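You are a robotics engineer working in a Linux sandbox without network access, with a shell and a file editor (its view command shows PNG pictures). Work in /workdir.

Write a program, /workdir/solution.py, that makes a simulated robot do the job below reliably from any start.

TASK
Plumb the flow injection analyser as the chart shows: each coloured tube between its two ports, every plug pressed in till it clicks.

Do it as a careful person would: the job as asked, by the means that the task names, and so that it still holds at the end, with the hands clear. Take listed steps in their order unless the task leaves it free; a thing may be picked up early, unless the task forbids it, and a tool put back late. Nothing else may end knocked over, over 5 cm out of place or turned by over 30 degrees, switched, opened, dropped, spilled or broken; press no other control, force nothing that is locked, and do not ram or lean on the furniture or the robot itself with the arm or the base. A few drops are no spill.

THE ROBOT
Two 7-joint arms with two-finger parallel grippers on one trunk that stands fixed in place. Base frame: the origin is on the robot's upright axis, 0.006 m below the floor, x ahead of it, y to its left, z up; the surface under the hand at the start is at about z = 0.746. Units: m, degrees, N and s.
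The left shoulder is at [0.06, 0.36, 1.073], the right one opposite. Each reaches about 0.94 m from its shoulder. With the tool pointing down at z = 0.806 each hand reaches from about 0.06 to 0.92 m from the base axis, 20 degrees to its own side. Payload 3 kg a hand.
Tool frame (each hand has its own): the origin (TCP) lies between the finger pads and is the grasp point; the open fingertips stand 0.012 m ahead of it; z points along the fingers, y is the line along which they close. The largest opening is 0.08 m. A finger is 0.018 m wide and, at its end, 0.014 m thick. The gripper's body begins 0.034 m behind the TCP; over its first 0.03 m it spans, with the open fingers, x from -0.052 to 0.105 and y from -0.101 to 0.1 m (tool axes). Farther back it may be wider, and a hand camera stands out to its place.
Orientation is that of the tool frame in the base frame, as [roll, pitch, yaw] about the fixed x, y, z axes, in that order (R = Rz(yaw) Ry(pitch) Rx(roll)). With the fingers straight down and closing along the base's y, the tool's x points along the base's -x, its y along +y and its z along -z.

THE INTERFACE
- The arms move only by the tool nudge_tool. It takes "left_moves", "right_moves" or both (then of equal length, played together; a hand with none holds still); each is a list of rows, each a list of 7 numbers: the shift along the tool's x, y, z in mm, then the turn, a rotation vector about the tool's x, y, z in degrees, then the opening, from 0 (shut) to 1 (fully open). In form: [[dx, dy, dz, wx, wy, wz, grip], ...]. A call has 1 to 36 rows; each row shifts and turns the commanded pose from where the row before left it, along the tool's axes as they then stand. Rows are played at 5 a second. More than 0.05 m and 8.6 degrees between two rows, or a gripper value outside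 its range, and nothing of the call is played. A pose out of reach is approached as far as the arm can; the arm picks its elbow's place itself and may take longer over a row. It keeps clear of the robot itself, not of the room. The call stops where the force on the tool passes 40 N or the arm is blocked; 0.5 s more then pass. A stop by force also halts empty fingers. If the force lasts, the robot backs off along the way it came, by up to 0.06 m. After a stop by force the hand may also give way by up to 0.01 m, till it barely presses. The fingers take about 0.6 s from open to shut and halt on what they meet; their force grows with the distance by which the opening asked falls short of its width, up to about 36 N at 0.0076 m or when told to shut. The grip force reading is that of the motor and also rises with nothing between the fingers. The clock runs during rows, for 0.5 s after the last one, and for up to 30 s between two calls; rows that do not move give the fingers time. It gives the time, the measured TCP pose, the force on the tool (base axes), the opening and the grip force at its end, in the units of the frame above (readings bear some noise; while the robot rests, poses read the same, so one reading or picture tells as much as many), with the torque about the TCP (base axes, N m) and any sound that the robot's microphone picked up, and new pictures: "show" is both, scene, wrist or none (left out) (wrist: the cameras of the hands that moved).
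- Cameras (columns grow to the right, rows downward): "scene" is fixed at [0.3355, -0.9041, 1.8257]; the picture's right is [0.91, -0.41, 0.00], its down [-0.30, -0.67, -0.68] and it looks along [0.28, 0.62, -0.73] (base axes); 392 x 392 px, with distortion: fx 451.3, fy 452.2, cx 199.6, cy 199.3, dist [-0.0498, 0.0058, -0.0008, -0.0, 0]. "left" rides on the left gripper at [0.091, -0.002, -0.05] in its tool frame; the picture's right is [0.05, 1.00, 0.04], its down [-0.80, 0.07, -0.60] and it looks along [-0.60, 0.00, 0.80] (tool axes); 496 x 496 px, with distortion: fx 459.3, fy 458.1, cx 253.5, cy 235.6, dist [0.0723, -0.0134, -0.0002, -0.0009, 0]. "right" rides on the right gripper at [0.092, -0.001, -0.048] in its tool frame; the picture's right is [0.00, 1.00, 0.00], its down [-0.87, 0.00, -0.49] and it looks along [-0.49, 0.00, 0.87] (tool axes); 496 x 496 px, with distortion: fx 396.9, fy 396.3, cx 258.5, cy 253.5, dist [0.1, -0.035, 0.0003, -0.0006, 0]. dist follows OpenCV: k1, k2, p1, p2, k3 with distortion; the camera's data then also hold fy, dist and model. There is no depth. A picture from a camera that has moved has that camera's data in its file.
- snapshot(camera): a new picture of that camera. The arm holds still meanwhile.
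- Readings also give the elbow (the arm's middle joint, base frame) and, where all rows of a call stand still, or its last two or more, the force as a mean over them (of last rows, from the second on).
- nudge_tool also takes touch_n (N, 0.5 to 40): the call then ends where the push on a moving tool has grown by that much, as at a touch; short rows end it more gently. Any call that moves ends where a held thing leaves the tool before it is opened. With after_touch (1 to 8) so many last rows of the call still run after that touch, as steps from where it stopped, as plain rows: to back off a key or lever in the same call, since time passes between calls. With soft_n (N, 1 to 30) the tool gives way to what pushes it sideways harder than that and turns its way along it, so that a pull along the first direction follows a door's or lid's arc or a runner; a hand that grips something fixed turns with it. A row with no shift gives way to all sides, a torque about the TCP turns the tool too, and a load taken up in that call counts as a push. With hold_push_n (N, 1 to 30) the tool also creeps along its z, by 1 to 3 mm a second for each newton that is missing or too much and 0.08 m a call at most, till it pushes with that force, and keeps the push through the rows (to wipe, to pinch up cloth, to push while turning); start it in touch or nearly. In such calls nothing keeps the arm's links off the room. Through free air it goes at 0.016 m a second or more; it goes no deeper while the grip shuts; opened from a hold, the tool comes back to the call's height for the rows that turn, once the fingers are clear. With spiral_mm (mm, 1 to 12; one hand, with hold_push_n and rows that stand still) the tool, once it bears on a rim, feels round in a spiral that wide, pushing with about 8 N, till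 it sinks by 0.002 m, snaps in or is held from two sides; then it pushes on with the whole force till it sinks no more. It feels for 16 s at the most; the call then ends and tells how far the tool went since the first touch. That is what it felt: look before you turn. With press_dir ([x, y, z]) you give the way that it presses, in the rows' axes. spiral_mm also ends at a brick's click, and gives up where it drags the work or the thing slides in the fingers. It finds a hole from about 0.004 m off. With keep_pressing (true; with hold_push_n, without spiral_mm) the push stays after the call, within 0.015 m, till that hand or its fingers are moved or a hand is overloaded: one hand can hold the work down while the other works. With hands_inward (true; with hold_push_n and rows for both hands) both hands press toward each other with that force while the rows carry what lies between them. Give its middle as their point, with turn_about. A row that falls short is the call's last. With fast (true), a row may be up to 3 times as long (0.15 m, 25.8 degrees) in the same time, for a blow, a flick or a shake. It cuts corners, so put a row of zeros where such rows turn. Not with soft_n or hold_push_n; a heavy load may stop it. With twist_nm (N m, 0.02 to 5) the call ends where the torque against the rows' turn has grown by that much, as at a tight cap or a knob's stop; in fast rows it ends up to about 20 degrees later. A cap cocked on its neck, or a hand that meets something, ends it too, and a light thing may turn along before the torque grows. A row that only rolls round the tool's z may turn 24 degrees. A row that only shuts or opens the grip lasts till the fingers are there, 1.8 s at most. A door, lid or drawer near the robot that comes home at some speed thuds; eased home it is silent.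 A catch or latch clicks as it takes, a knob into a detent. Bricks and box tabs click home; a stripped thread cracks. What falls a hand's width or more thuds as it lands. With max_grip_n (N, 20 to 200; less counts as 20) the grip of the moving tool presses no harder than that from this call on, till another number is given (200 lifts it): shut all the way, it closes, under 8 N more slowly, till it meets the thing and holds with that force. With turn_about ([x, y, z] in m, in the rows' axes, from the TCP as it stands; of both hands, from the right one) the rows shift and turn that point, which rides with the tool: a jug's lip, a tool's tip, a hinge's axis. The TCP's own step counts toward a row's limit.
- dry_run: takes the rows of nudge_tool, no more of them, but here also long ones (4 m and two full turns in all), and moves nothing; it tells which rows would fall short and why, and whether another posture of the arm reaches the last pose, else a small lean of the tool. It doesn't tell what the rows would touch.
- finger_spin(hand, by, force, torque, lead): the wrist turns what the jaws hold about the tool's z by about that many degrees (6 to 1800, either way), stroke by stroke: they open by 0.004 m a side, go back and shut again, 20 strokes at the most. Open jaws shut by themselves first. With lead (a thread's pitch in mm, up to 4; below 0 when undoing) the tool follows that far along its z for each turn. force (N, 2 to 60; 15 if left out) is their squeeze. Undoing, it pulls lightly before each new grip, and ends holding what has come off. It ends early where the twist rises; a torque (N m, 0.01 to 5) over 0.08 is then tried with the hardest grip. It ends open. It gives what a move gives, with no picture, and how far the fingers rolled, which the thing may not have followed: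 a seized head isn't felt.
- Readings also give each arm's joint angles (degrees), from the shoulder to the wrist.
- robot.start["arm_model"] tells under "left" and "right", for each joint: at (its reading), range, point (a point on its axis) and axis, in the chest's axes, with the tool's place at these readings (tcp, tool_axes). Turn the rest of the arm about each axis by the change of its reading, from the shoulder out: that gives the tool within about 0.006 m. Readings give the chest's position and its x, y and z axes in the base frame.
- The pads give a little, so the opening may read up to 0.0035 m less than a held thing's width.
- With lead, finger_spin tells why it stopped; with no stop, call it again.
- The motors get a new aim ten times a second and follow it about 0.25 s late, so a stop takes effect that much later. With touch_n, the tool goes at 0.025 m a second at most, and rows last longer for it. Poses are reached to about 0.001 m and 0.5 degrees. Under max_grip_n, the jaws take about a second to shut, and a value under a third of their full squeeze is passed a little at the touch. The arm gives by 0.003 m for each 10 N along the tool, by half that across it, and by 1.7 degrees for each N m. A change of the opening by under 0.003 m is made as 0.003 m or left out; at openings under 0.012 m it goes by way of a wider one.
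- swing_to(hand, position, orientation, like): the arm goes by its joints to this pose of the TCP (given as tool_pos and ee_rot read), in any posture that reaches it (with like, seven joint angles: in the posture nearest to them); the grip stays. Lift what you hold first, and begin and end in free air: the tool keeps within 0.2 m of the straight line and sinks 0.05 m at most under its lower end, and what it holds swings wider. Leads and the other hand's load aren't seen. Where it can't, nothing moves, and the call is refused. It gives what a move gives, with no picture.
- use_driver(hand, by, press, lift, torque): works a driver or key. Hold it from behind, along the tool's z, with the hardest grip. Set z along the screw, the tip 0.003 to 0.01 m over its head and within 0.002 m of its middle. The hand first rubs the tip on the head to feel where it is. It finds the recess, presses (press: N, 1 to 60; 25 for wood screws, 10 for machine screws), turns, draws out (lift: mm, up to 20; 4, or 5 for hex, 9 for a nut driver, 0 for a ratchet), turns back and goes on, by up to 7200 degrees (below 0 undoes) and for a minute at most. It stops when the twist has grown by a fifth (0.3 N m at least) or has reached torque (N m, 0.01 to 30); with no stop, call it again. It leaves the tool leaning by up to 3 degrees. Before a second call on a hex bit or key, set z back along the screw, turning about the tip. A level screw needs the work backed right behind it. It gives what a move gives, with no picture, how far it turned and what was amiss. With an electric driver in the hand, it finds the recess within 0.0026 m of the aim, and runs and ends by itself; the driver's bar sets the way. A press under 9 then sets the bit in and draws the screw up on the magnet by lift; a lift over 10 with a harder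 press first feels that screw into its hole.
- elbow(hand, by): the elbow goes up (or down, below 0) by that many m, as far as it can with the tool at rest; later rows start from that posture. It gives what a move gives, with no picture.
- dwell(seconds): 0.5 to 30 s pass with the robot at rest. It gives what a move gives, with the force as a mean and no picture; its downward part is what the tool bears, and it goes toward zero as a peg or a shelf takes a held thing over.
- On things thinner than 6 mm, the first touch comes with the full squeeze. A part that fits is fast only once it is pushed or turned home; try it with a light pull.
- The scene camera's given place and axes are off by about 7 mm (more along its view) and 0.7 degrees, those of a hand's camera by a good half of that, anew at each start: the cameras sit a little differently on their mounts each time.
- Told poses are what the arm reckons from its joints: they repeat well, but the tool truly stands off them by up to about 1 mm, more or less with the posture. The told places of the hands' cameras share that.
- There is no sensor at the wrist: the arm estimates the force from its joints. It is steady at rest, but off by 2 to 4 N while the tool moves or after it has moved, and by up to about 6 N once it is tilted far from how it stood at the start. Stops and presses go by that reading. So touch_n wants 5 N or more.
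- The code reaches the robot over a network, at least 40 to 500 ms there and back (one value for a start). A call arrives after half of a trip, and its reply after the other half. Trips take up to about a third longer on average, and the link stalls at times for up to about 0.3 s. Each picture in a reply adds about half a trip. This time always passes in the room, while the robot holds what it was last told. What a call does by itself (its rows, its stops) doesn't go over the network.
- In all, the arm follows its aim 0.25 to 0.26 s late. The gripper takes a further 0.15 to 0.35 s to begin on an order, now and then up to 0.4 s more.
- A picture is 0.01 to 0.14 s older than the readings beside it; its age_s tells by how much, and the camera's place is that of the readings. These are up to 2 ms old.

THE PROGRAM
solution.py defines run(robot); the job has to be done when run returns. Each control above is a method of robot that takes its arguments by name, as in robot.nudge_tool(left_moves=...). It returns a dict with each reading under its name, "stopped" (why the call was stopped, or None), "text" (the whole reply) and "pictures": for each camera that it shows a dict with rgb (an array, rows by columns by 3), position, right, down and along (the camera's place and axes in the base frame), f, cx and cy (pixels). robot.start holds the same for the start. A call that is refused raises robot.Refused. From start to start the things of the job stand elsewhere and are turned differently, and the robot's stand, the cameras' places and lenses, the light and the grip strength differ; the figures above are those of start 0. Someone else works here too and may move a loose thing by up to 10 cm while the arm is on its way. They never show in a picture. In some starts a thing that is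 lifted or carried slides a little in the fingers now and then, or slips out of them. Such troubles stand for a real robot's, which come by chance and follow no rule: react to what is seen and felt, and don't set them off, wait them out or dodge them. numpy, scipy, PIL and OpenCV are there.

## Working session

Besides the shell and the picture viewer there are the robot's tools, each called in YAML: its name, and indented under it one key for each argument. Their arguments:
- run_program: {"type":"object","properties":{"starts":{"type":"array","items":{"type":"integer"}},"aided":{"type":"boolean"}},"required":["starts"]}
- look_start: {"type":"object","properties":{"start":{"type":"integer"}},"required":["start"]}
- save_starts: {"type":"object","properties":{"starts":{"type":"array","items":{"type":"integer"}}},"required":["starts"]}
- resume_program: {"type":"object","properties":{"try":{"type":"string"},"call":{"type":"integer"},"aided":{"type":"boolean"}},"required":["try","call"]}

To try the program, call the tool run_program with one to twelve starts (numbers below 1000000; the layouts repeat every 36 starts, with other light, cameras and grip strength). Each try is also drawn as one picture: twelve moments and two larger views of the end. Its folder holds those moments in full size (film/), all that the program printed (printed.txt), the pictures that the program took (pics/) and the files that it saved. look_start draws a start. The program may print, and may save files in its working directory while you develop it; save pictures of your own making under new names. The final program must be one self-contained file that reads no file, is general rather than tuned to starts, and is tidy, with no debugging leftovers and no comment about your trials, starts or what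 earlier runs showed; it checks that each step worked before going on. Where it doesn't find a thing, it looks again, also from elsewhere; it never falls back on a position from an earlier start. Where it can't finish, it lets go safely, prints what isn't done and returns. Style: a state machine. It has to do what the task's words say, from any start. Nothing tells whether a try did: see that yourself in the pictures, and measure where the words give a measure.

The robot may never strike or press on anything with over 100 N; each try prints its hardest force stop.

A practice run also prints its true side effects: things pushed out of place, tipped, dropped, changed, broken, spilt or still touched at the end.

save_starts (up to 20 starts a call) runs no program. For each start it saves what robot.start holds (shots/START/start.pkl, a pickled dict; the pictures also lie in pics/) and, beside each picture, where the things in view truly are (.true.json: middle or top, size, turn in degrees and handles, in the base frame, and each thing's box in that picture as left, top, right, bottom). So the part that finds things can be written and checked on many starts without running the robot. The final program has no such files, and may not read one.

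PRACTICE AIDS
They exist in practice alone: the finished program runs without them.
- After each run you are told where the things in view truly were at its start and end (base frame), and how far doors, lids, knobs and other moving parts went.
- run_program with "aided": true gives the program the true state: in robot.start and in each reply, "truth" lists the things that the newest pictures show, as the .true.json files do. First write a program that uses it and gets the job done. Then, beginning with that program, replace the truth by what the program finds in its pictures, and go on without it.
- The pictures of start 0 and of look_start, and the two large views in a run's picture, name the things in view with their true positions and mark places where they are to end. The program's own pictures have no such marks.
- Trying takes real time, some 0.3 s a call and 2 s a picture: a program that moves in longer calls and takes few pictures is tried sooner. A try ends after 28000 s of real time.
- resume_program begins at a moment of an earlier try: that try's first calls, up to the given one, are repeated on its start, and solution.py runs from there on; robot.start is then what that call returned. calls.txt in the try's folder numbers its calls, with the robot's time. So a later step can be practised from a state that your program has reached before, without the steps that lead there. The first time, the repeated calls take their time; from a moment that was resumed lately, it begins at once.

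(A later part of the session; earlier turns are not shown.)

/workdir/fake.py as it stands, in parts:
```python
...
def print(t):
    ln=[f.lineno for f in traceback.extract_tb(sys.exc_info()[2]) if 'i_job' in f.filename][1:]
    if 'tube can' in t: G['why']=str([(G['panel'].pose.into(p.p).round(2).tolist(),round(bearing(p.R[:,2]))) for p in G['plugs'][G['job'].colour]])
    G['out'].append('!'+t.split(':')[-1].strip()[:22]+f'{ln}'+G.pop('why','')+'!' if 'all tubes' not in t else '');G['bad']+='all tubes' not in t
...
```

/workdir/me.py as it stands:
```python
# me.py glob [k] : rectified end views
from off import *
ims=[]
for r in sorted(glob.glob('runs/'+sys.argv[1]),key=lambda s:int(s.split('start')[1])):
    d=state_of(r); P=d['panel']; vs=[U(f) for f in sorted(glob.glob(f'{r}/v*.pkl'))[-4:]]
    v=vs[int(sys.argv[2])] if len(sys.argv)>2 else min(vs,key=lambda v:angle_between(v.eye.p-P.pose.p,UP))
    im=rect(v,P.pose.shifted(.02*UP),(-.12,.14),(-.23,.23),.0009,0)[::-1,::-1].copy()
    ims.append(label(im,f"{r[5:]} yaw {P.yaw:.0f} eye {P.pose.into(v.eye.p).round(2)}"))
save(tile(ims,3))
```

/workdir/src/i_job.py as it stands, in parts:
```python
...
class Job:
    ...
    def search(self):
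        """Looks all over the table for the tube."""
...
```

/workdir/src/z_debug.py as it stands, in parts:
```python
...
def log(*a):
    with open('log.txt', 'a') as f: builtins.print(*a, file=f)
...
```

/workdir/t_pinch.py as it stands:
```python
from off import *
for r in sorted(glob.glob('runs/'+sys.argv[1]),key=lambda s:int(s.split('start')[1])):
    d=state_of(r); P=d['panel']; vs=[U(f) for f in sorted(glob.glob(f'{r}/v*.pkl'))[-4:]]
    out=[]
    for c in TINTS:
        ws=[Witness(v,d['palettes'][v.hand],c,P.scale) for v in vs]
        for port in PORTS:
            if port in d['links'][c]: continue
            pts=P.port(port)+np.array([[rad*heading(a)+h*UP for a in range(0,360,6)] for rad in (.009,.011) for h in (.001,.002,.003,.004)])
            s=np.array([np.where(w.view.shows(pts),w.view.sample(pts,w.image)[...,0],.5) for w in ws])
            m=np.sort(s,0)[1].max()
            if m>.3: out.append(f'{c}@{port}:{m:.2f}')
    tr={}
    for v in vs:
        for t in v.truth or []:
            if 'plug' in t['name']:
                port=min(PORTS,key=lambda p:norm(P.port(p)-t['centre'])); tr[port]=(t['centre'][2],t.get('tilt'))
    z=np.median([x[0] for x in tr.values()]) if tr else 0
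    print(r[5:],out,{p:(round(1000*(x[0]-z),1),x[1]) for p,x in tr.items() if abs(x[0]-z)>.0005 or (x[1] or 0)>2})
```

```bash
cd /workdir; export OMP_NUM_THREADS=1; python - <<'E'
import re,glob
for r in sorted(glob.glob('runs/020*'),key=lambda s:int(s.split('start')[1])):
    o=[];n=0;h=['']*6
    for l in open(r+'/log.txt'):
        m=re.match(r'#(\d+)',l)
        if m: n=m[1]
        if l[:2]=='==':
            h=l.split()[1:6]
            if h[1] in('brush','draw_back','unplug','put_down'): o.append(f'{n}:{h[0][:3]}-{h[1]}')
        if l[:2]=='!!' and 'plumbed' not in l: o.append(f'{n}:[{l[3:70].strip()}]')
        if m and h[1]=='rise' and 'stopped' in l: o.append(f'{n}:hook')
        if m and ('thud' in l or 'pop' in l): o.append(f"{n}:{'thud' if 'thud' in l else 'pop'}")
        if 'TRACK' in l and max(abs(float(x)) for x in re.search(r'\[(.*)\]',l)[1].split())>5: o.append(f'{n}:{l.strip()}')
    print(r[14:],*o)
E
python t_pinch.py '020*' | cut -c1-200
```

```text
0 101:[blue, hand_over: the plug has turned in the fingers] 537:ora-brush 544:ora-brush 551:ora-brush 558:ora-brush 565:ora-brush 572:ora-brush 591:ora-draw_back 841:bla-brush 868:hook 872:hook
1 42:[blue, choose: the tube has slipped] 44:thud 57:[blue, pick: the jaws closed to 0.0 mm] 482:gre-brush 716:hook 720:hook 724:hook 727:hook
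2 709:pur-brush 728:pur-draw_back
3 476:gre-draw_back 478:gre-brush 815:bla-brush
15 758:hook
17 123:blu-draw_back 683:hook
18 40:[blue, pick: stopped in row 7 (right hand): the held thing left the] 464:gre-brush 577:hook 581:hook 585:hook 589:hook 720:pur-brush 738:pur-draw_back 742:pur-brush
19 465:gre-draw_back 687:hook 691:hook 695:hook 698:hook 699:hook 702:hook 703:hook 706:hook 707:hook 710:[purple, rise: the hand is caught] 714:thud 714:[purple, hand_over: an arm fell short] 720:[purple, hand_over: the plug has turned in the fingers]
20 547:[orange, bring_first: stopped in row 5 (left hand): the held thing l] 731:pur-draw_back 800:[black, bring_first: stopped in row 5 (right hand): the held thing l]
21 437:gre-draw_back
22 437:TRACK moved [ 2.  -6.3  0. ] 0.81 437:TRACK moved [-1.5  6.4  0. ] 0.0 448:gre-draw_back 452:TRACK moved [ 1.3 -6.5  0. ] -0.11 452:TRACK moved [-1.6  6.3  0. ] 0.0 464:gre-draw_back 468:TRACK moved [ 2.  -6.2  0. ] 0.22 468:TRACK moved [-1.8  6.   0. ] 0.0 518:gre-draw_back
23 196:[yellow, bring_first: the tube has slipped] 600:[orange, bring_first: stopped in row 1 (right hand): the held thing] 906:[black, bring_first: stopped in row 8 (right hand): the held thing l]
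020_start0 [] {(0, 2): (np.float64(1.0), 1), (2, 0): (np.float64(1.0), 1)}
020_start1 ['orange@(0, 2):0.41', 'orange@(2, 1):0.47'] {(0, 0): (np.float64(1.0), 1), (1, 0): (np.float64(1.0), 0), (0, 1): (np.float64(1.0), 0), (2, 1): (np.float64(1.0), 0)}
020_start2 [] {(1, 1): (np.float64(-1.0), 1), (2, 0): (np.float64(1.0), 0), (3, 0): (np.float64(1.0), 0)}
020_start3 [] {}
020_start15 ['red@(3, 0):0.37', 'orange@(3, 1):0.73', 'purple@(3, 0):0.97'] {(0, 2): (np.float64(1.0), 1)}
020_start17 ['orange@(0, 2):0.30', 'orange@(2, 1):0.48'] {(0, 1): (np.float64(-0.5), 0), (0, 2): (np.float64(-0.5), 2), (1, 2): (np.float64(-0.5), 1), (2, 0): (np.float64(-0.5), 1), (3, 0): (np.float6
020_start18 ['orange@(0, 2):0.45', 'orange@(2, 1):0.43'] {(0, 1): (np.float64(1.0), 1), (0, 2): (np.float64(1.0), 1), (3, 0): (np.float64(1.0), 0)}
020_start19 ['orange@(2, 1):0.31', 'purple@(4, 1):0.66'] {(0, 2): (np.float64(1.0), 2), (2, 0): (np.float64(1.0), 0), (3, 0): (np.float64(1.0), 0), (2, 2): (np.float64(1.0), 0)}
020_start20 ['orange@(0, 2):0.30'] {(1, 2): (np.float64(1.0), 1), (3, 0): (np.float64(1.0), 0)}
020_start21 ['orange@(0, 2):0.40', 'orange@(2, 1):0.33'] {(1, 1): (np.float64(0.5), 0), (0, 1): (np.float64(0.5), 1), (2, 1): (np.float64(0.5), 1), (2, 0): (np.float64(0.5), 1), (1, 2): (np.float64(0.
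020_start22 [] {(0, 0): (np.float64(1.0), 1), (3, 0): (np.float64(1.0), 0)}
020_start23 ['red@(2, 2):0.35', 'orange@(3, 1):0.98'] {(2, 0): (np.float64(1.0), 1), (1, 2): (np.float64(1.0), 0)}
```

```bash
cd /workdir && OMP_NUM_THREADS=1 python me.py '020*'
```

```text
(no output)
```

View /workdir/v/a.png

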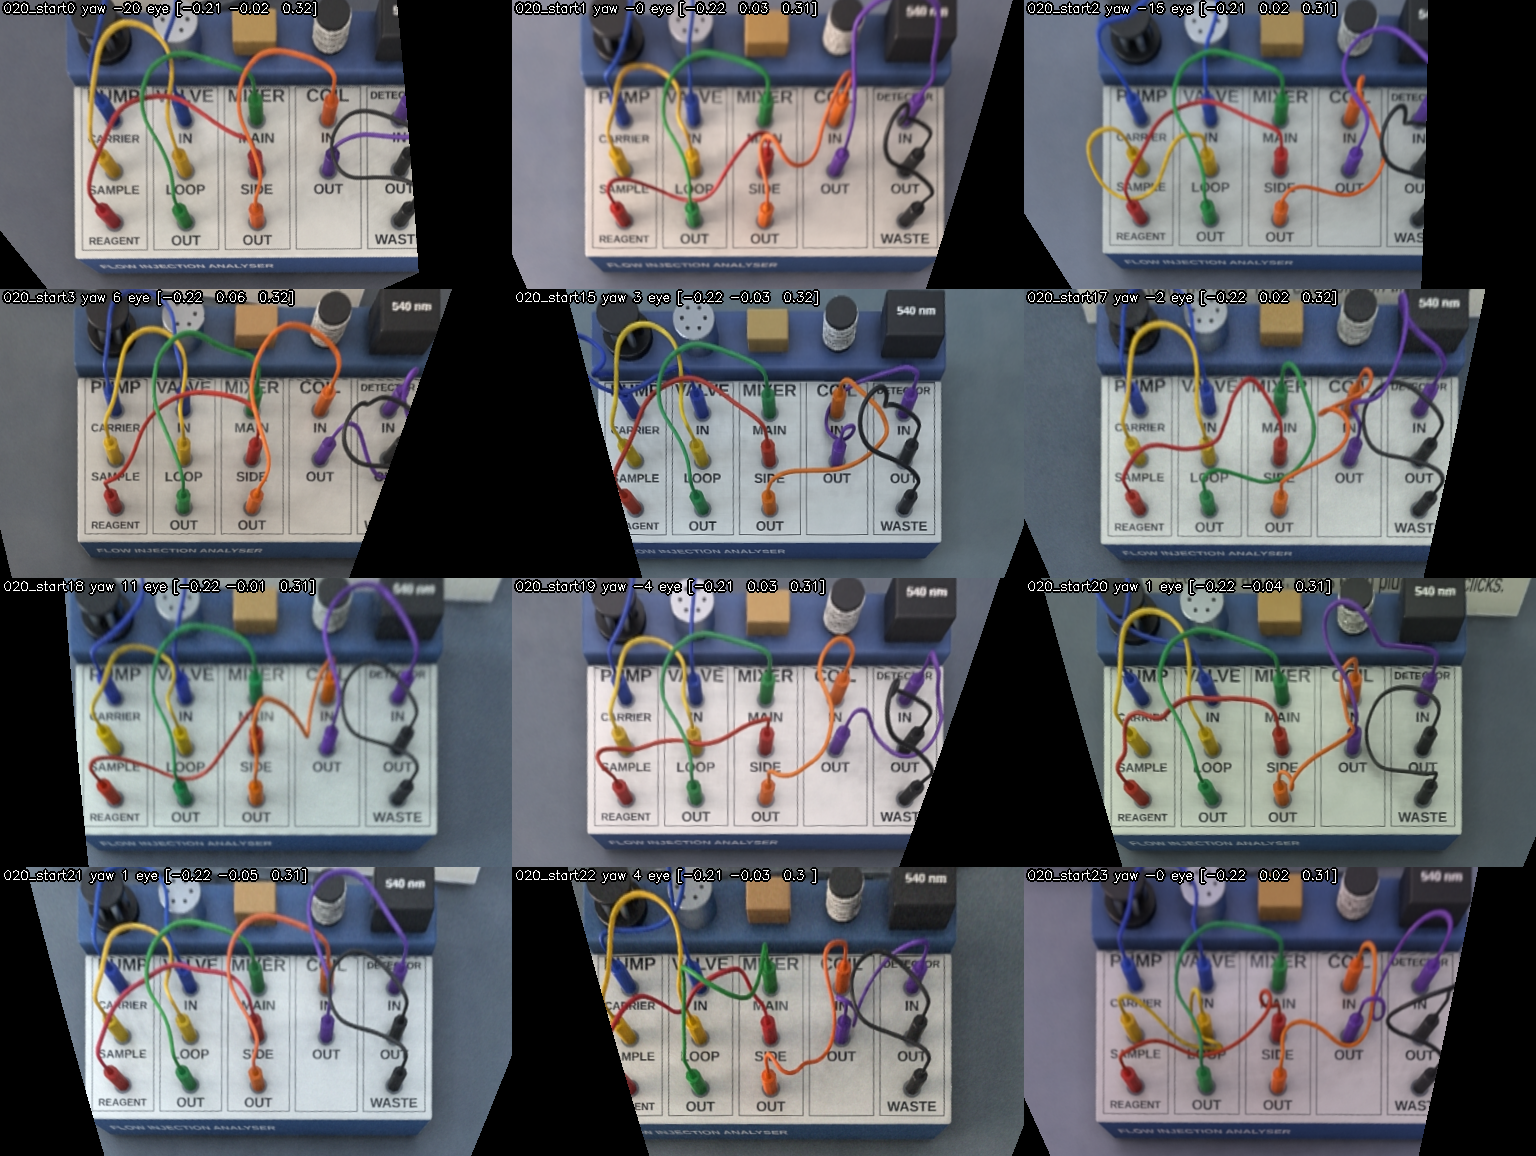

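```bash
cd /workdir && ls && wc -l src/*.py && python mp.py 020s15:3,0 020s15:3,1 020s23:3,1 020s19:4,1; cat mp.py
```

```text
build.py
e1.py
ed.py
fake.py
fk.sh
fs.sh
lg.py
me.py
mf.py
mont.py
mp.py
mr.py
mv.py
mz.py
off.py
old
pd.py
pics
pr.py
runs
see.py
shots
solution.py
src
start0
t1.py
t2.py
t3.py
t_b.py
t_b1.py
t_b2.py
t_comp.py
t_cross.py
t_dims.py
t_gap.py
t_grip.py
t_hang.py
t_ho.py
t_kin.py
t_lay.py
t_lu.py
t_lying.py
t_null.py
t_ob.py
t_panel.py
t_pinch.py
t_pk.py
t_plan.py
t_press.py
t_press2.py
t_press3.py
t_reg.py
t_sh.py
t_v.py
tab.py
tl.py
v
vl.py
why.py
x1.py
x2.py
x3.py
x4.py
   168 src/a_base.py
   156 src/b_panel.py
    88 src/c_colour.py
   290 src/d_plug.py
    78 src/e_kin.py
    93 src/f_body.py
   252 src/g_rig.py
   165 src/h_plan.py
   762 src/i_job.py
   108 src/z_debug.py
  2160 total
# mp.py run:c,r ...  zoom on a port in the last four views
from off import *
ims=[];sz=250
for a in sys.argv[1:]:
    r,p=a.split(':'); r=r.replace('s','_start'); port=eval(p)
    d,n=U(sorted(glob.glob(f'runs/{r}/s*.pkl'))[-1]); P=d['panel']
    for f in sorted(glob.glob(f'runs/{r}/v*.pkl'))[-4:]:
        v=U(f); q=P.port(port)+.008*UP; c=v.project(q); k=sz/2/(.035*v.focal[0]/norm(q-v.eye.p))
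        im=cv2.warpAffine(v.rgb,np.array([[-k,0,sz/2+k*c[0]],[0,-k,sz/2+k*c[1]]]),(sz,sz),flags=cv2.INTER_CUBIC)
        ims.append(label(im,f'{r} {p}'))
save(tile(ims,4))
```

View /workdir/v/a.png

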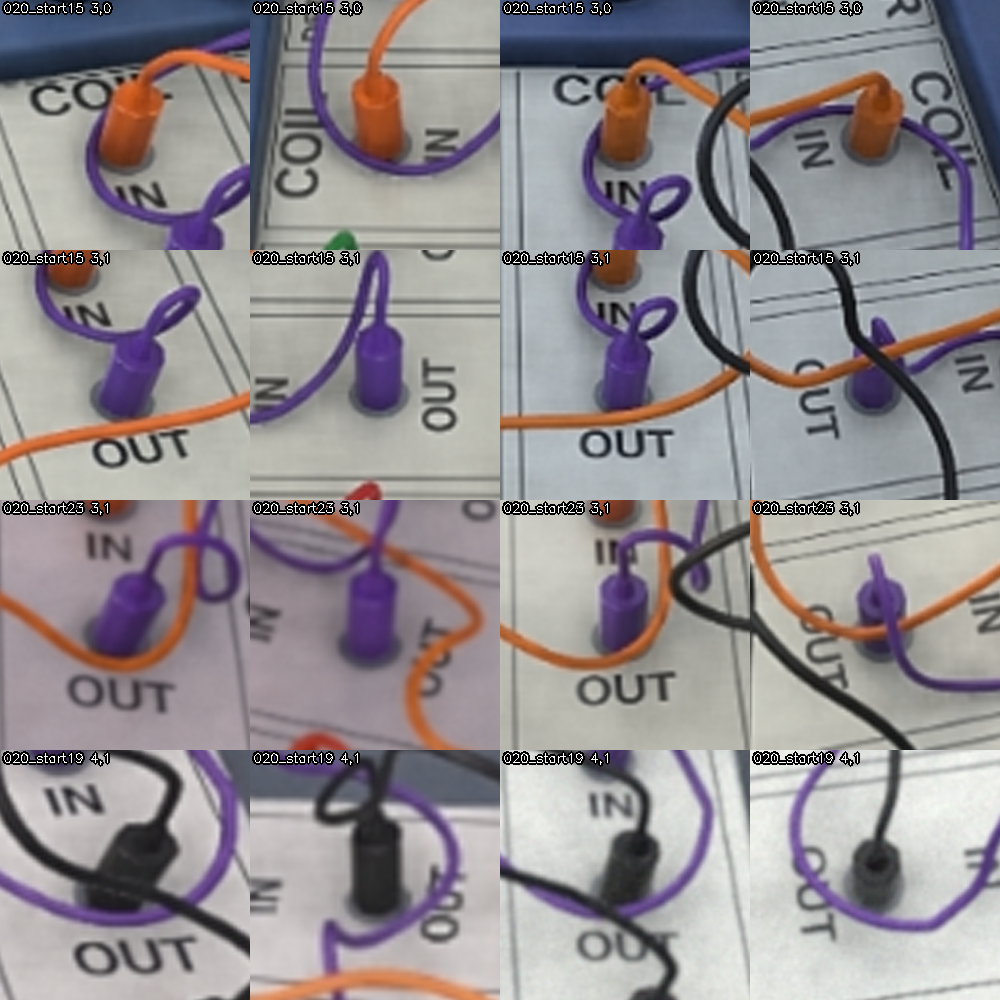

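```bash
cd /workdir && cat src/a_base.py src/b_panel.py src/c_colour.py
```

```text
"""Plumbs the flow injection analyser as its chart shows.

The plugs lie flat and the ports face up, so the two hands work together. The
helper takes a plug by its front and offers it; the fitter takes it from behind,
in line with its fingers, and presses it home. A state machine (class Job) picks
each step from what the hands hold and from what is seated, so that a slip or a
miss only leads back to an earlier state.

Lengths are in metres and angles in degrees.
"""
import contextlib
import functools
import itertools
from collections import Counter, namedtuple

import cv2
import numpy as np
from scipy import ndimage
from scipy.optimize import least_squares, linear_sum_assignment
from scipy.spatial import cKDTree
from scipy.spatial.distance import cdist
from scipy.spatial.transform import Rotation

# ---------------------------------------------------------------- geometry

EX, EY, UP = np.eye(3)
HANDS = ("left", "right")
SIDE = {"left": 1.0, "right": -1.0}
OTHER = {"left": "right", "right": "left"}


def unit(v):
    v = np.asarray(v, float)
    return v / np.maximum(np.linalg.norm(v, axis=-1, keepdims=True), 1e-12)


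def norm(v):
    return np.linalg.norm(v, axis=-1)


def turn(axis, degrees):
    return Rotation.from_rotvec(unit(axis) * np.radians(degrees)).as_matrix()


def heading(degrees):
    return np.array([np.cos(np.radians(degrees)), np.sin(np.radians(degrees)), 0.0])


def bearing(v):
    return float(np.degrees(np.arctan2(v[1], v[0])))


def wrap(degrees):
    return (degrees + 180.0) % 360.0 - 180.0


def angle_between(a, b):
    return float(np.degrees(np.arccos(np.clip(unit(a) @ unit(b), -1.0, 1.0))))


def frame(z, x):
    """Axes with this z, and with x as near to the given one as can be."""
    z = unit(z)
    x = unit(x - z * (x @ z))
    return np.column_stack([x, np.cross(z, x), z])


def fingers_down(yaw, tilt=0.0):
    """Tool axes whose camera faces along `yaw`; `tilt` swings the fingers that way."""
    return turn(UP, yaw) @ np.diag([-1.0, 1.0, -1.0]) @ turn(EY, -tilt)


class Pose(namedtuple("Pose", "p R")):
    """A place p with axes R (as columns)."""

    def out(self, points):
        return np.asarray(points) @ self.R.T + self.p

    def into(self, points):
        return (np.asarray(points) - self.p) @ self.R

    def shifted(self, by):
        return Pose(self.p + by, self.R)

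    def backed(self, by):
        return Pose(self.p - self.R[:, 2] * by, self.R)

    def at_height(self, z):
        return Pose(np.array([self.p[0], self.p[1], z]), self.R)

    def turned(self, axis, degrees):
        """Turned about one of its own axes."""
        return Pose(self.p, self.R @ turn(axis, degrees))

    def then(self, local):
        return Pose(self.out(local.p), self.R @ local.R)

    def inverse(self):
        return Pose(-self.p @ self.R, self.R.T)

    def step_to(self, other):
        """The shift in mm and the turn that lead to the other pose, in this one's axes."""
        spin = Rotation.from_matrix(self.R.T @ other.R).as_rotvec(degrees=True)
        return np.concatenate([1000 * self.into(other.p), spin])


# ---------------------------------------------------------------- cameras


class View:
    """A picture with its camera model; `fix` corrects the camera's mount; `bodies` are the arms then."""

    def __init__(self, picture, hand, fix, bodies=()):
        self.rgb = np.ascontiguousarray(picture["rgb"])
        self.hand, self.bodies = hand, bodies
        self.focal = np.array([picture["f"], picture.get("fy", picture["f"])], float)
        self.middle = np.array([picture["cx"], picture["cy"]], float)
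        self.dist = np.array(picture.get("dist", np.zeros(5)), float)
        axes = np.column_stack([picture["right"], picture["down"], picture["along"]])
        self.told = Pose(np.array(picture["position"], float), Rotation.from_matrix(axes).as_matrix())
        self.correct(fix)

    def correct(self, fix):
        self.eye = Pose(self.told.out(fix[:3]), self.told.R @ Rotation.from_rotvec(fix[3:]).as_matrix())

    def project(self, points):
        local = self.eye.into(points)
        depth = np.maximum(local[..., 2], 1e-4)
        x, y = local[..., 0] / depth, local[..., 1] / depth
        k1, k2, p1, p2 = self.dist[:4]
        r2 = np.minimum(x * x + y * y, 1.5)
        gain = 1.0 + k1 * r2 + k2 * r2 * r2
        xc, yc = np.clip(x, -1.0, 1.0), np.clip(y, -1.0, 1.0)
        u = x * gain + 2 * p1 * xc * yc + p2 * (r2 + 2 * xc * xc)
        v = y * gain + p1 * (r2 + 2 * yc * yc) + 2 * p2 * xc * yc
        return np.stack([u, v], -1) * self.focal + self.middle

    def shows(self, points, margin=2.0):
        uv = self.project(points)
        size = np.array(self.rgb.shape[1::-1])
        return np.all((uv > margin) & (uv < size - 1 - margin), -1)

    def rays(self, pixels):
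        flat = ((np.asarray(pixels, float) - self.middle) / self.focal).reshape(-1, 1, 2)
        flat = cv2.undistortPoints(flat, np.eye(3), self.dist).reshape(-1, 2)
        return unit(np.column_stack([flat, np.ones(len(flat))]) @ self.eye.R.T)

    def onto(self, pixels, z):
        """Where these pixels' rays meet the level plane at height z."""
        rays = self.rays(pixels)
        return self.eye.p + rays * ((z - self.eye.p[2]) / np.minimum(rays[:, 2:], -1e-3))

    def sample(self, points, image=None):
        """The image's values at a 2-D array of points in space."""
        uv = np.clip(self.project(points), -10, 2000).astype(np.float32)
        image = self.rgb.astype(np.float32) if image is None else image
        return cv2.remap(image, uv[..., 0], uv[..., 1], cv2.INTER_LINEAR, borderMode=cv2.BORDER_REPLICATE)


def level_grid(x_range, y_range, z, step):
    x, y = np.meshgrid(np.arange(*x_range, step), np.arange(*y_range, step), indexing="ij")
    return np.stack([x, y, np.full_like(x, z)], -1)


def peaks(score, floor, size):
    return np.argwhere((score == ndimage.maximum_filter(score, size)) & (score > floor))


# ---------------------------------------------------------------- the analyser

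# Ports as (column, row): PUMP is column 0, and row 0 is at the back.
PORTS = [(c, r) for c in range(5) for r in range(3) if (c, r) != (3, 2)]
PORT_PITCH = np.array([0.05, 0.07])
RING_RADIUS, BORE_RADIUS = 0.009, 0.0025
TABLE_GUESS = 0.74
PANEL_HALF, PANEL_HEIGHT = np.array([0.085, 0.18]), 0.046


class Panel:
    """The analyser's top. Its frame sits on the middle port, x to the back, y to PUMP."""

    def __init__(self, values):
        self.values = np.array(values, float)
        self.yaw = float(values[3])
        self.pose = Pose(self.values[:3], turn(UP, self.yaw))
        self.pitch = self.values[4:6]
        self.scale = float(self.pitch[1] / PORT_PITCH[1])
        self.z = float(values[2])
        self.table = self.z - PANEL_HEIGHT * self.scale

    def port(self, port):
        return self.pose.out([(1 - port[1]) * self.pitch[0], (2 - port[0]) * self.pitch[1], 0.0])

    def covers(self, points):
        return np.all(np.abs(self.pose.into(points)[..., :2]) < PANEL_HALF * self.scale, axis=-1)


def ring_match(view, grid, step, scale):
    """How much each point of a level grid looks like the middle of a port."""
    half = int(round(0.0112 / step))
    radius = np.hypot(*np.mgrid[-half:half + 1, -half:half + 1]) * step / scale
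    ring = 0.2 * np.tanh((radius - RING_RADIUS) / 0.0007) + 0.22 * np.tanh((radius - BORE_RADIUS) / 0.0007)
    grey = np.pad(view.sample(grid).mean(-1), half, mode="edge")
    return cv2.matchTemplate(grey, ring.astype(np.float32), cv2.TM_CCOEFF_NORMED)


def find_rings(view, grid, scale):
    """The places on this level grid, of 1 mm steps, at which a ring shows."""
    return [grid[i, j] for i, j in peaks(ring_match(view, grid, 0.001, scale) * view.shows(grid, 8), 0.68, 15)]


def fit_pattern(marks, pitch, slack):
    """Lays the pattern of ports over these marks in a level plane; None if it doesn't fit."""
    if len(marks) < len(PORTS) - 1:
        return None
    tree = cKDTree(marks)
    cells = np.array([[1 - r, 2 - c, 0] for c, r in PORTS]) * [*pitch, 0]
    best, best_score = None, len(PORTS) - 2.0
    for a, b in itertools.permutations(marks, 2):
        yaw = wrap(bearing(b - a) - 90.0)
        scale = norm(b - a) / (3 * pitch[1])
        if not 0.8 < scale < 1.12 or abs(yaw) > 80:
            continue
        turned = cells @ turn(UP, yaw).T * scale
        origins = a - turned
        scores = np.clip(1 - (tree.query(origins[:, None] + turned)[0] / slack) ** 2, 0, 1).sum(1)
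        if scores.max() > best_score:
            best, best_score = Panel([*origins[scores.argmax()], yaw, *pitch * scale]), scores.max()
    return best


def find_panel(views, z):
    """The analyser's top, from the rings that show at about this height; or None."""
    grid = level_grid((0.35, 0.95), (-0.45, 0.5), z, 0.001)
    return fit_pattern([ring for view in views for ring in find_rings(view, grid, 0.95)], PORT_PITCH, 0.012)


def sight_port(view, place, scale, reach=0.004, floor=0.85):
    """The middle of the ring that shows near this place, or None."""
    step = 0.0004
    if not view.shows(place + 0.011 * np.array([EX, -EX, EY, -EY])).all():
        return None
    span = (-reach - 0.012, reach + 0.012)
    grid = place + level_grid(span, span, 0.0, step)
    score = ring_match(view, grid, step, scale)
    i, j = np.unravel_index(np.argmax(score * (norm(grid - place) < reach)), score.shape)
    if score[i, j] < floor or score[i, j] < score[i - 1:i + 2, j - 1:j + 2].max(initial=2.0 * (i * j == 0)):
        return None
    shift = [(a - c) / (2 * min(a - 2 * b + c, -1e-9)) for a, b, c in (score[i - 1:i + 2, j], score[i, j - 1:j + 2])]
    return grid[i, j] + step * np.array([*shift, 0.0])


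def shows_empty(view, place, scale):
    """Whether a port's dark bore shows. From straight above a seated plug looks much alike, so that doesn't count."""
    middle = sight_port(view, place, scale, 0.008, 0.88)
    if middle is None or angle_between(view.eye.p - place, UP) < 12:
        return False
    circle = np.array([heading(angle) for angle in range(0, 360, 20)])
    bore, ring = view.sample(middle + np.multiply.outer([0.0008, 0.005], circle)).mean(-1)
    return bore.mean() < 0.7 * np.percentile(ring, 20)


def track(view, panel, ports):
    """The panel as it now stands, judged by these free ports; the same one unless it has clearly moved."""
    grid = panel.pose.out(level_grid((-0.17, 0.17), (-0.26, 0.26), 0.0, 0.001))
    rings = [sight_port(view, ring, panel.scale) for ring in find_rings(view, grid, panel.scale)]
    rings = np.reshape([ring for ring in rings if ring is not None], (-1, 3))
    places = np.reshape([panel.port(port) for port in ports], (-1, 3))

    def matches(shift):
        return np.nonzero(cdist(rings, places + shift) < 0.009)

    shifts = [np.zeros(3), *(rings[:, None] - places).reshape(-1, 3)]
    seen, known = matches(max(shifts, key=lambda shift: len(matches(shift)[0]) - min(norm(shift) / 0.02, 1.5)))
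    now, was = rings[seen], places[known]
    if norm(now - was).max(initial=0.0) < 0.0015:
        return panel
    a, b = was - was.mean(0), now - now.mean(0)
    turned = np.degrees(np.cross(a, b)[:, 2].sum() / (np.sum(a * a) + 0.02 ** 2))
    middle = now.mean(0) + turn(UP, turned) @ (panel.pose.p - was.mean(0))
    return Panel([*middle, panel.yaw + turned, *panel.pitch])


def anchor(view, panel, ports):
    """Shifts a view so that the first of these ports that it shows lies where it belongs; False if none shows."""
    for port in ports:
        sighted = sight_port(view, panel.port(port), panel.scale)
        if sighted is not None:
            view.eye = view.eye.shifted(panel.port(port) - sighted)
            return True
    return False


def calibrate(views, panel):
    """Solves for the panel and both cameras' mounts together from all sighted ports.

    Gives the panel, the mounts' corrections and the mean miss in pixels.
    """
    sightings = []
    for view in views:
        seen = {port: sight_port(view, panel.port(port), panel.scale, 0.018, 0.75) for port in PORTS}
        seen = {port: view.project(place) for port, place in seen.items() if place is not None}
        if seen:
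            sightings.append((view, list(seen), np.array(list(seen.values()))))
    spread = np.tile([0.003, 0.003, 0.008, 0.006, 0.006, 0.006], 2)

    def unpack(x):
        return Panel(x[:6]), dict(zip(HANDS, (x[6:18] * spread).reshape(2, 6)))

    def misses(x):
        guess, fixes = unpack(x)
        out = []
        for (view, ports, pixels), slack in zip(sightings, x[18:].reshape(-1, 3)):
            view.correct(fixes[view.hand])
            places = np.array([guess.port(port) for port in ports]) + slack * 0.0003
            out.append((view.project(places) - pixels).ravel())
        return np.concatenate(out)

    start = np.concatenate([panel.values, np.zeros(12 + 3 * len(sightings))])
    x = least_squares(lambda x: np.concatenate([misses(x) / 0.15, x[6:]]), start,
                      loss="soft_l1", f_scale=2.5, x_scale="jac", max_nfev=40).x
    return (*unpack(x), float(np.abs(misses(x)).mean()))


# ---------------------------------------------------------------- colours and the chart

# Hue, how far the hue may stray, and saturation, under white light.
TINTS = {
    "red": (1, 12, 0.7),
    "orange": (21, 12, 0.78),
    "yellow": (45, 13, 0.8),
    "green": (139, 40, 0.6),
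    "blue": (228, 20, 0.68),
    "purple": (263, 22, 0.58),
}
COLOURS = (*TINTS, "black")


def chroma(rgb):
    """Colour without brightness, as a complex number: mixes of two colours lie on a line."""
    return rgb @ np.exp(2j * np.pi * np.arange(3) / 3) / (rgb.sum(-1) + 0.03)


class Palette:
    """How one camera shows the tubes' colours; learnt from the panel and the table."""

    def __init__(self, views, panel):
        top = panel.pose.out(level_grid((-0.07, 0.07), (-0.15, 0.15), 0.0, 0.003))
        table = level_grid((0.3, 0.85), (-0.55, 0.55), panel.table, 0.01)
        white, ground = (np.concatenate([view.sample(grid)[view.shows(grid)] for view in views])
                         for grid in (top, table))
        self.white = np.percentile(white, 60, axis=0)
        self.ground = chroma(np.median(ground[ground.mean(1) < 0.75 * self.white.mean()], 0) / self.white)

    def likeness(self, rgb, colour, level):
        """0 to 1 for each pixel; black is judged against the brightness `level`."""
        rgb = np.asarray(rgb, np.float32)
        away = chroma(rgb / self.white) - self.ground
        if colour == "black":
            dark = np.clip((0.95 - rgb.mean(-1) / level) / 0.35, 0, 1)
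            return (dark * np.clip((0.16 - np.abs(away)) / 0.05, 0, 1)).astype(np.float32)
        hue, stray, saturation = TINTS[colour]
        pure = cv2.cvtColor(np.float32([[[hue, saturation, 0.7]]]), cv2.COLOR_HSV2RGB)[0, 0]
        share = away / (chroma(pure) - self.ground)
        same_hue = 1 / (1 + (np.degrees(np.angle(share)) / stray) ** 6)
        return (np.clip((np.abs(share) - 0.15) / 0.5, 0, 1) * same_hue).astype(np.float32)


CHART_PITCH = np.array([0.066, 0.08])
CHART_HALF = np.array([0.16, 0.217, 0.004])
CHART_SLOPE, CHART_MIDDLE = 60.0, 0.137


def chart_pose(middle, yaw):
    """The chart's frame: like the panel's, but raised by the chart's slope."""
    return Pose(np.array(middle, float), turn(UP, yaw) @ turn(EY, -CHART_SLOPE))


def read_chart(view, palette, panel):
    """Gives each colour's two ports and the chart's pose and half size; None if this view won't do."""
    step = 0.002
    plane = chart_pose([0.97, 0.0, panel.table + CHART_MIDDLE], 0.0)
    grid = level_grid((-0.2, 0.2), (-0.45, 0.45), 0.0, step)
    shade = view.sample(plane.out(grid)).min(-1)
    disc = np.tanh((np.hypot(*np.mgrid[-9:10, -9:10]) * step - 0.0115) / step).astype(np.float32)
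    score = cv2.matchTemplate(np.pad(shade, 9, mode="edge"), disc, cv2.TM_CCOEFF_NORMED)
    dots = np.array([grid[i, j] for i, j in peaks(score * view.shows(plane.out(grid), 5), 0.6, 15)])
    pattern = fit_pattern(dots, CHART_PITCH, 0.03)
    if pattern is None:
        return None
    miss, index = cKDTree(dots).query([pattern.port(port) for port in PORTS])
    dots = plane.out(dots[index])
    around = level_grid((-0.003, 0.004), (-0.003, 0.004), 0.0, 0.003).reshape(-1, 3) @ plane.R.T
    inks = view.sample(dots[:, None] + around).mean(1) / palette.white
    hue, saturation, value = cv2.cvtColor(np.float32([inks]), cv2.COLOR_RGB2HSV)[0].T
    unlike = [np.abs(wrap(hue - tint[0])) + 90 * (saturation * value < 0.15) for tint in TINTS.values()]
    unlike = np.repeat([*unlike, 200 * saturation * value], 2, axis=0)
    slots, chosen = linear_sum_assignment(unlike)
    if miss.max() > 0.025 or unlike[slots, chosen].max() > 25:
        return None
    links = {colour: (PORTS[chosen[2 * i]], PORTS[chosen[2 * i + 1]]) for i, colour in enumerate(COLOURS)}
    pattern = Panel([0, 0, 0, 0, *CHART_PITCH])
    printed = np.array([pattern.port(port) for port in PORTS])

    def standing(x):
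        return chart_pose([x[0], x[1], panel.table + CHART_MIDDLE * x[3]], x[2])

    x = least_squares(lambda x: (view.project(standing(x).out(printed * x[3])) - view.project(dots)).ravel(),
                      [*plane.p[:2], 0.0, 1.0]).x
    return links, standing(x), CHART_HALF * x[3]
```

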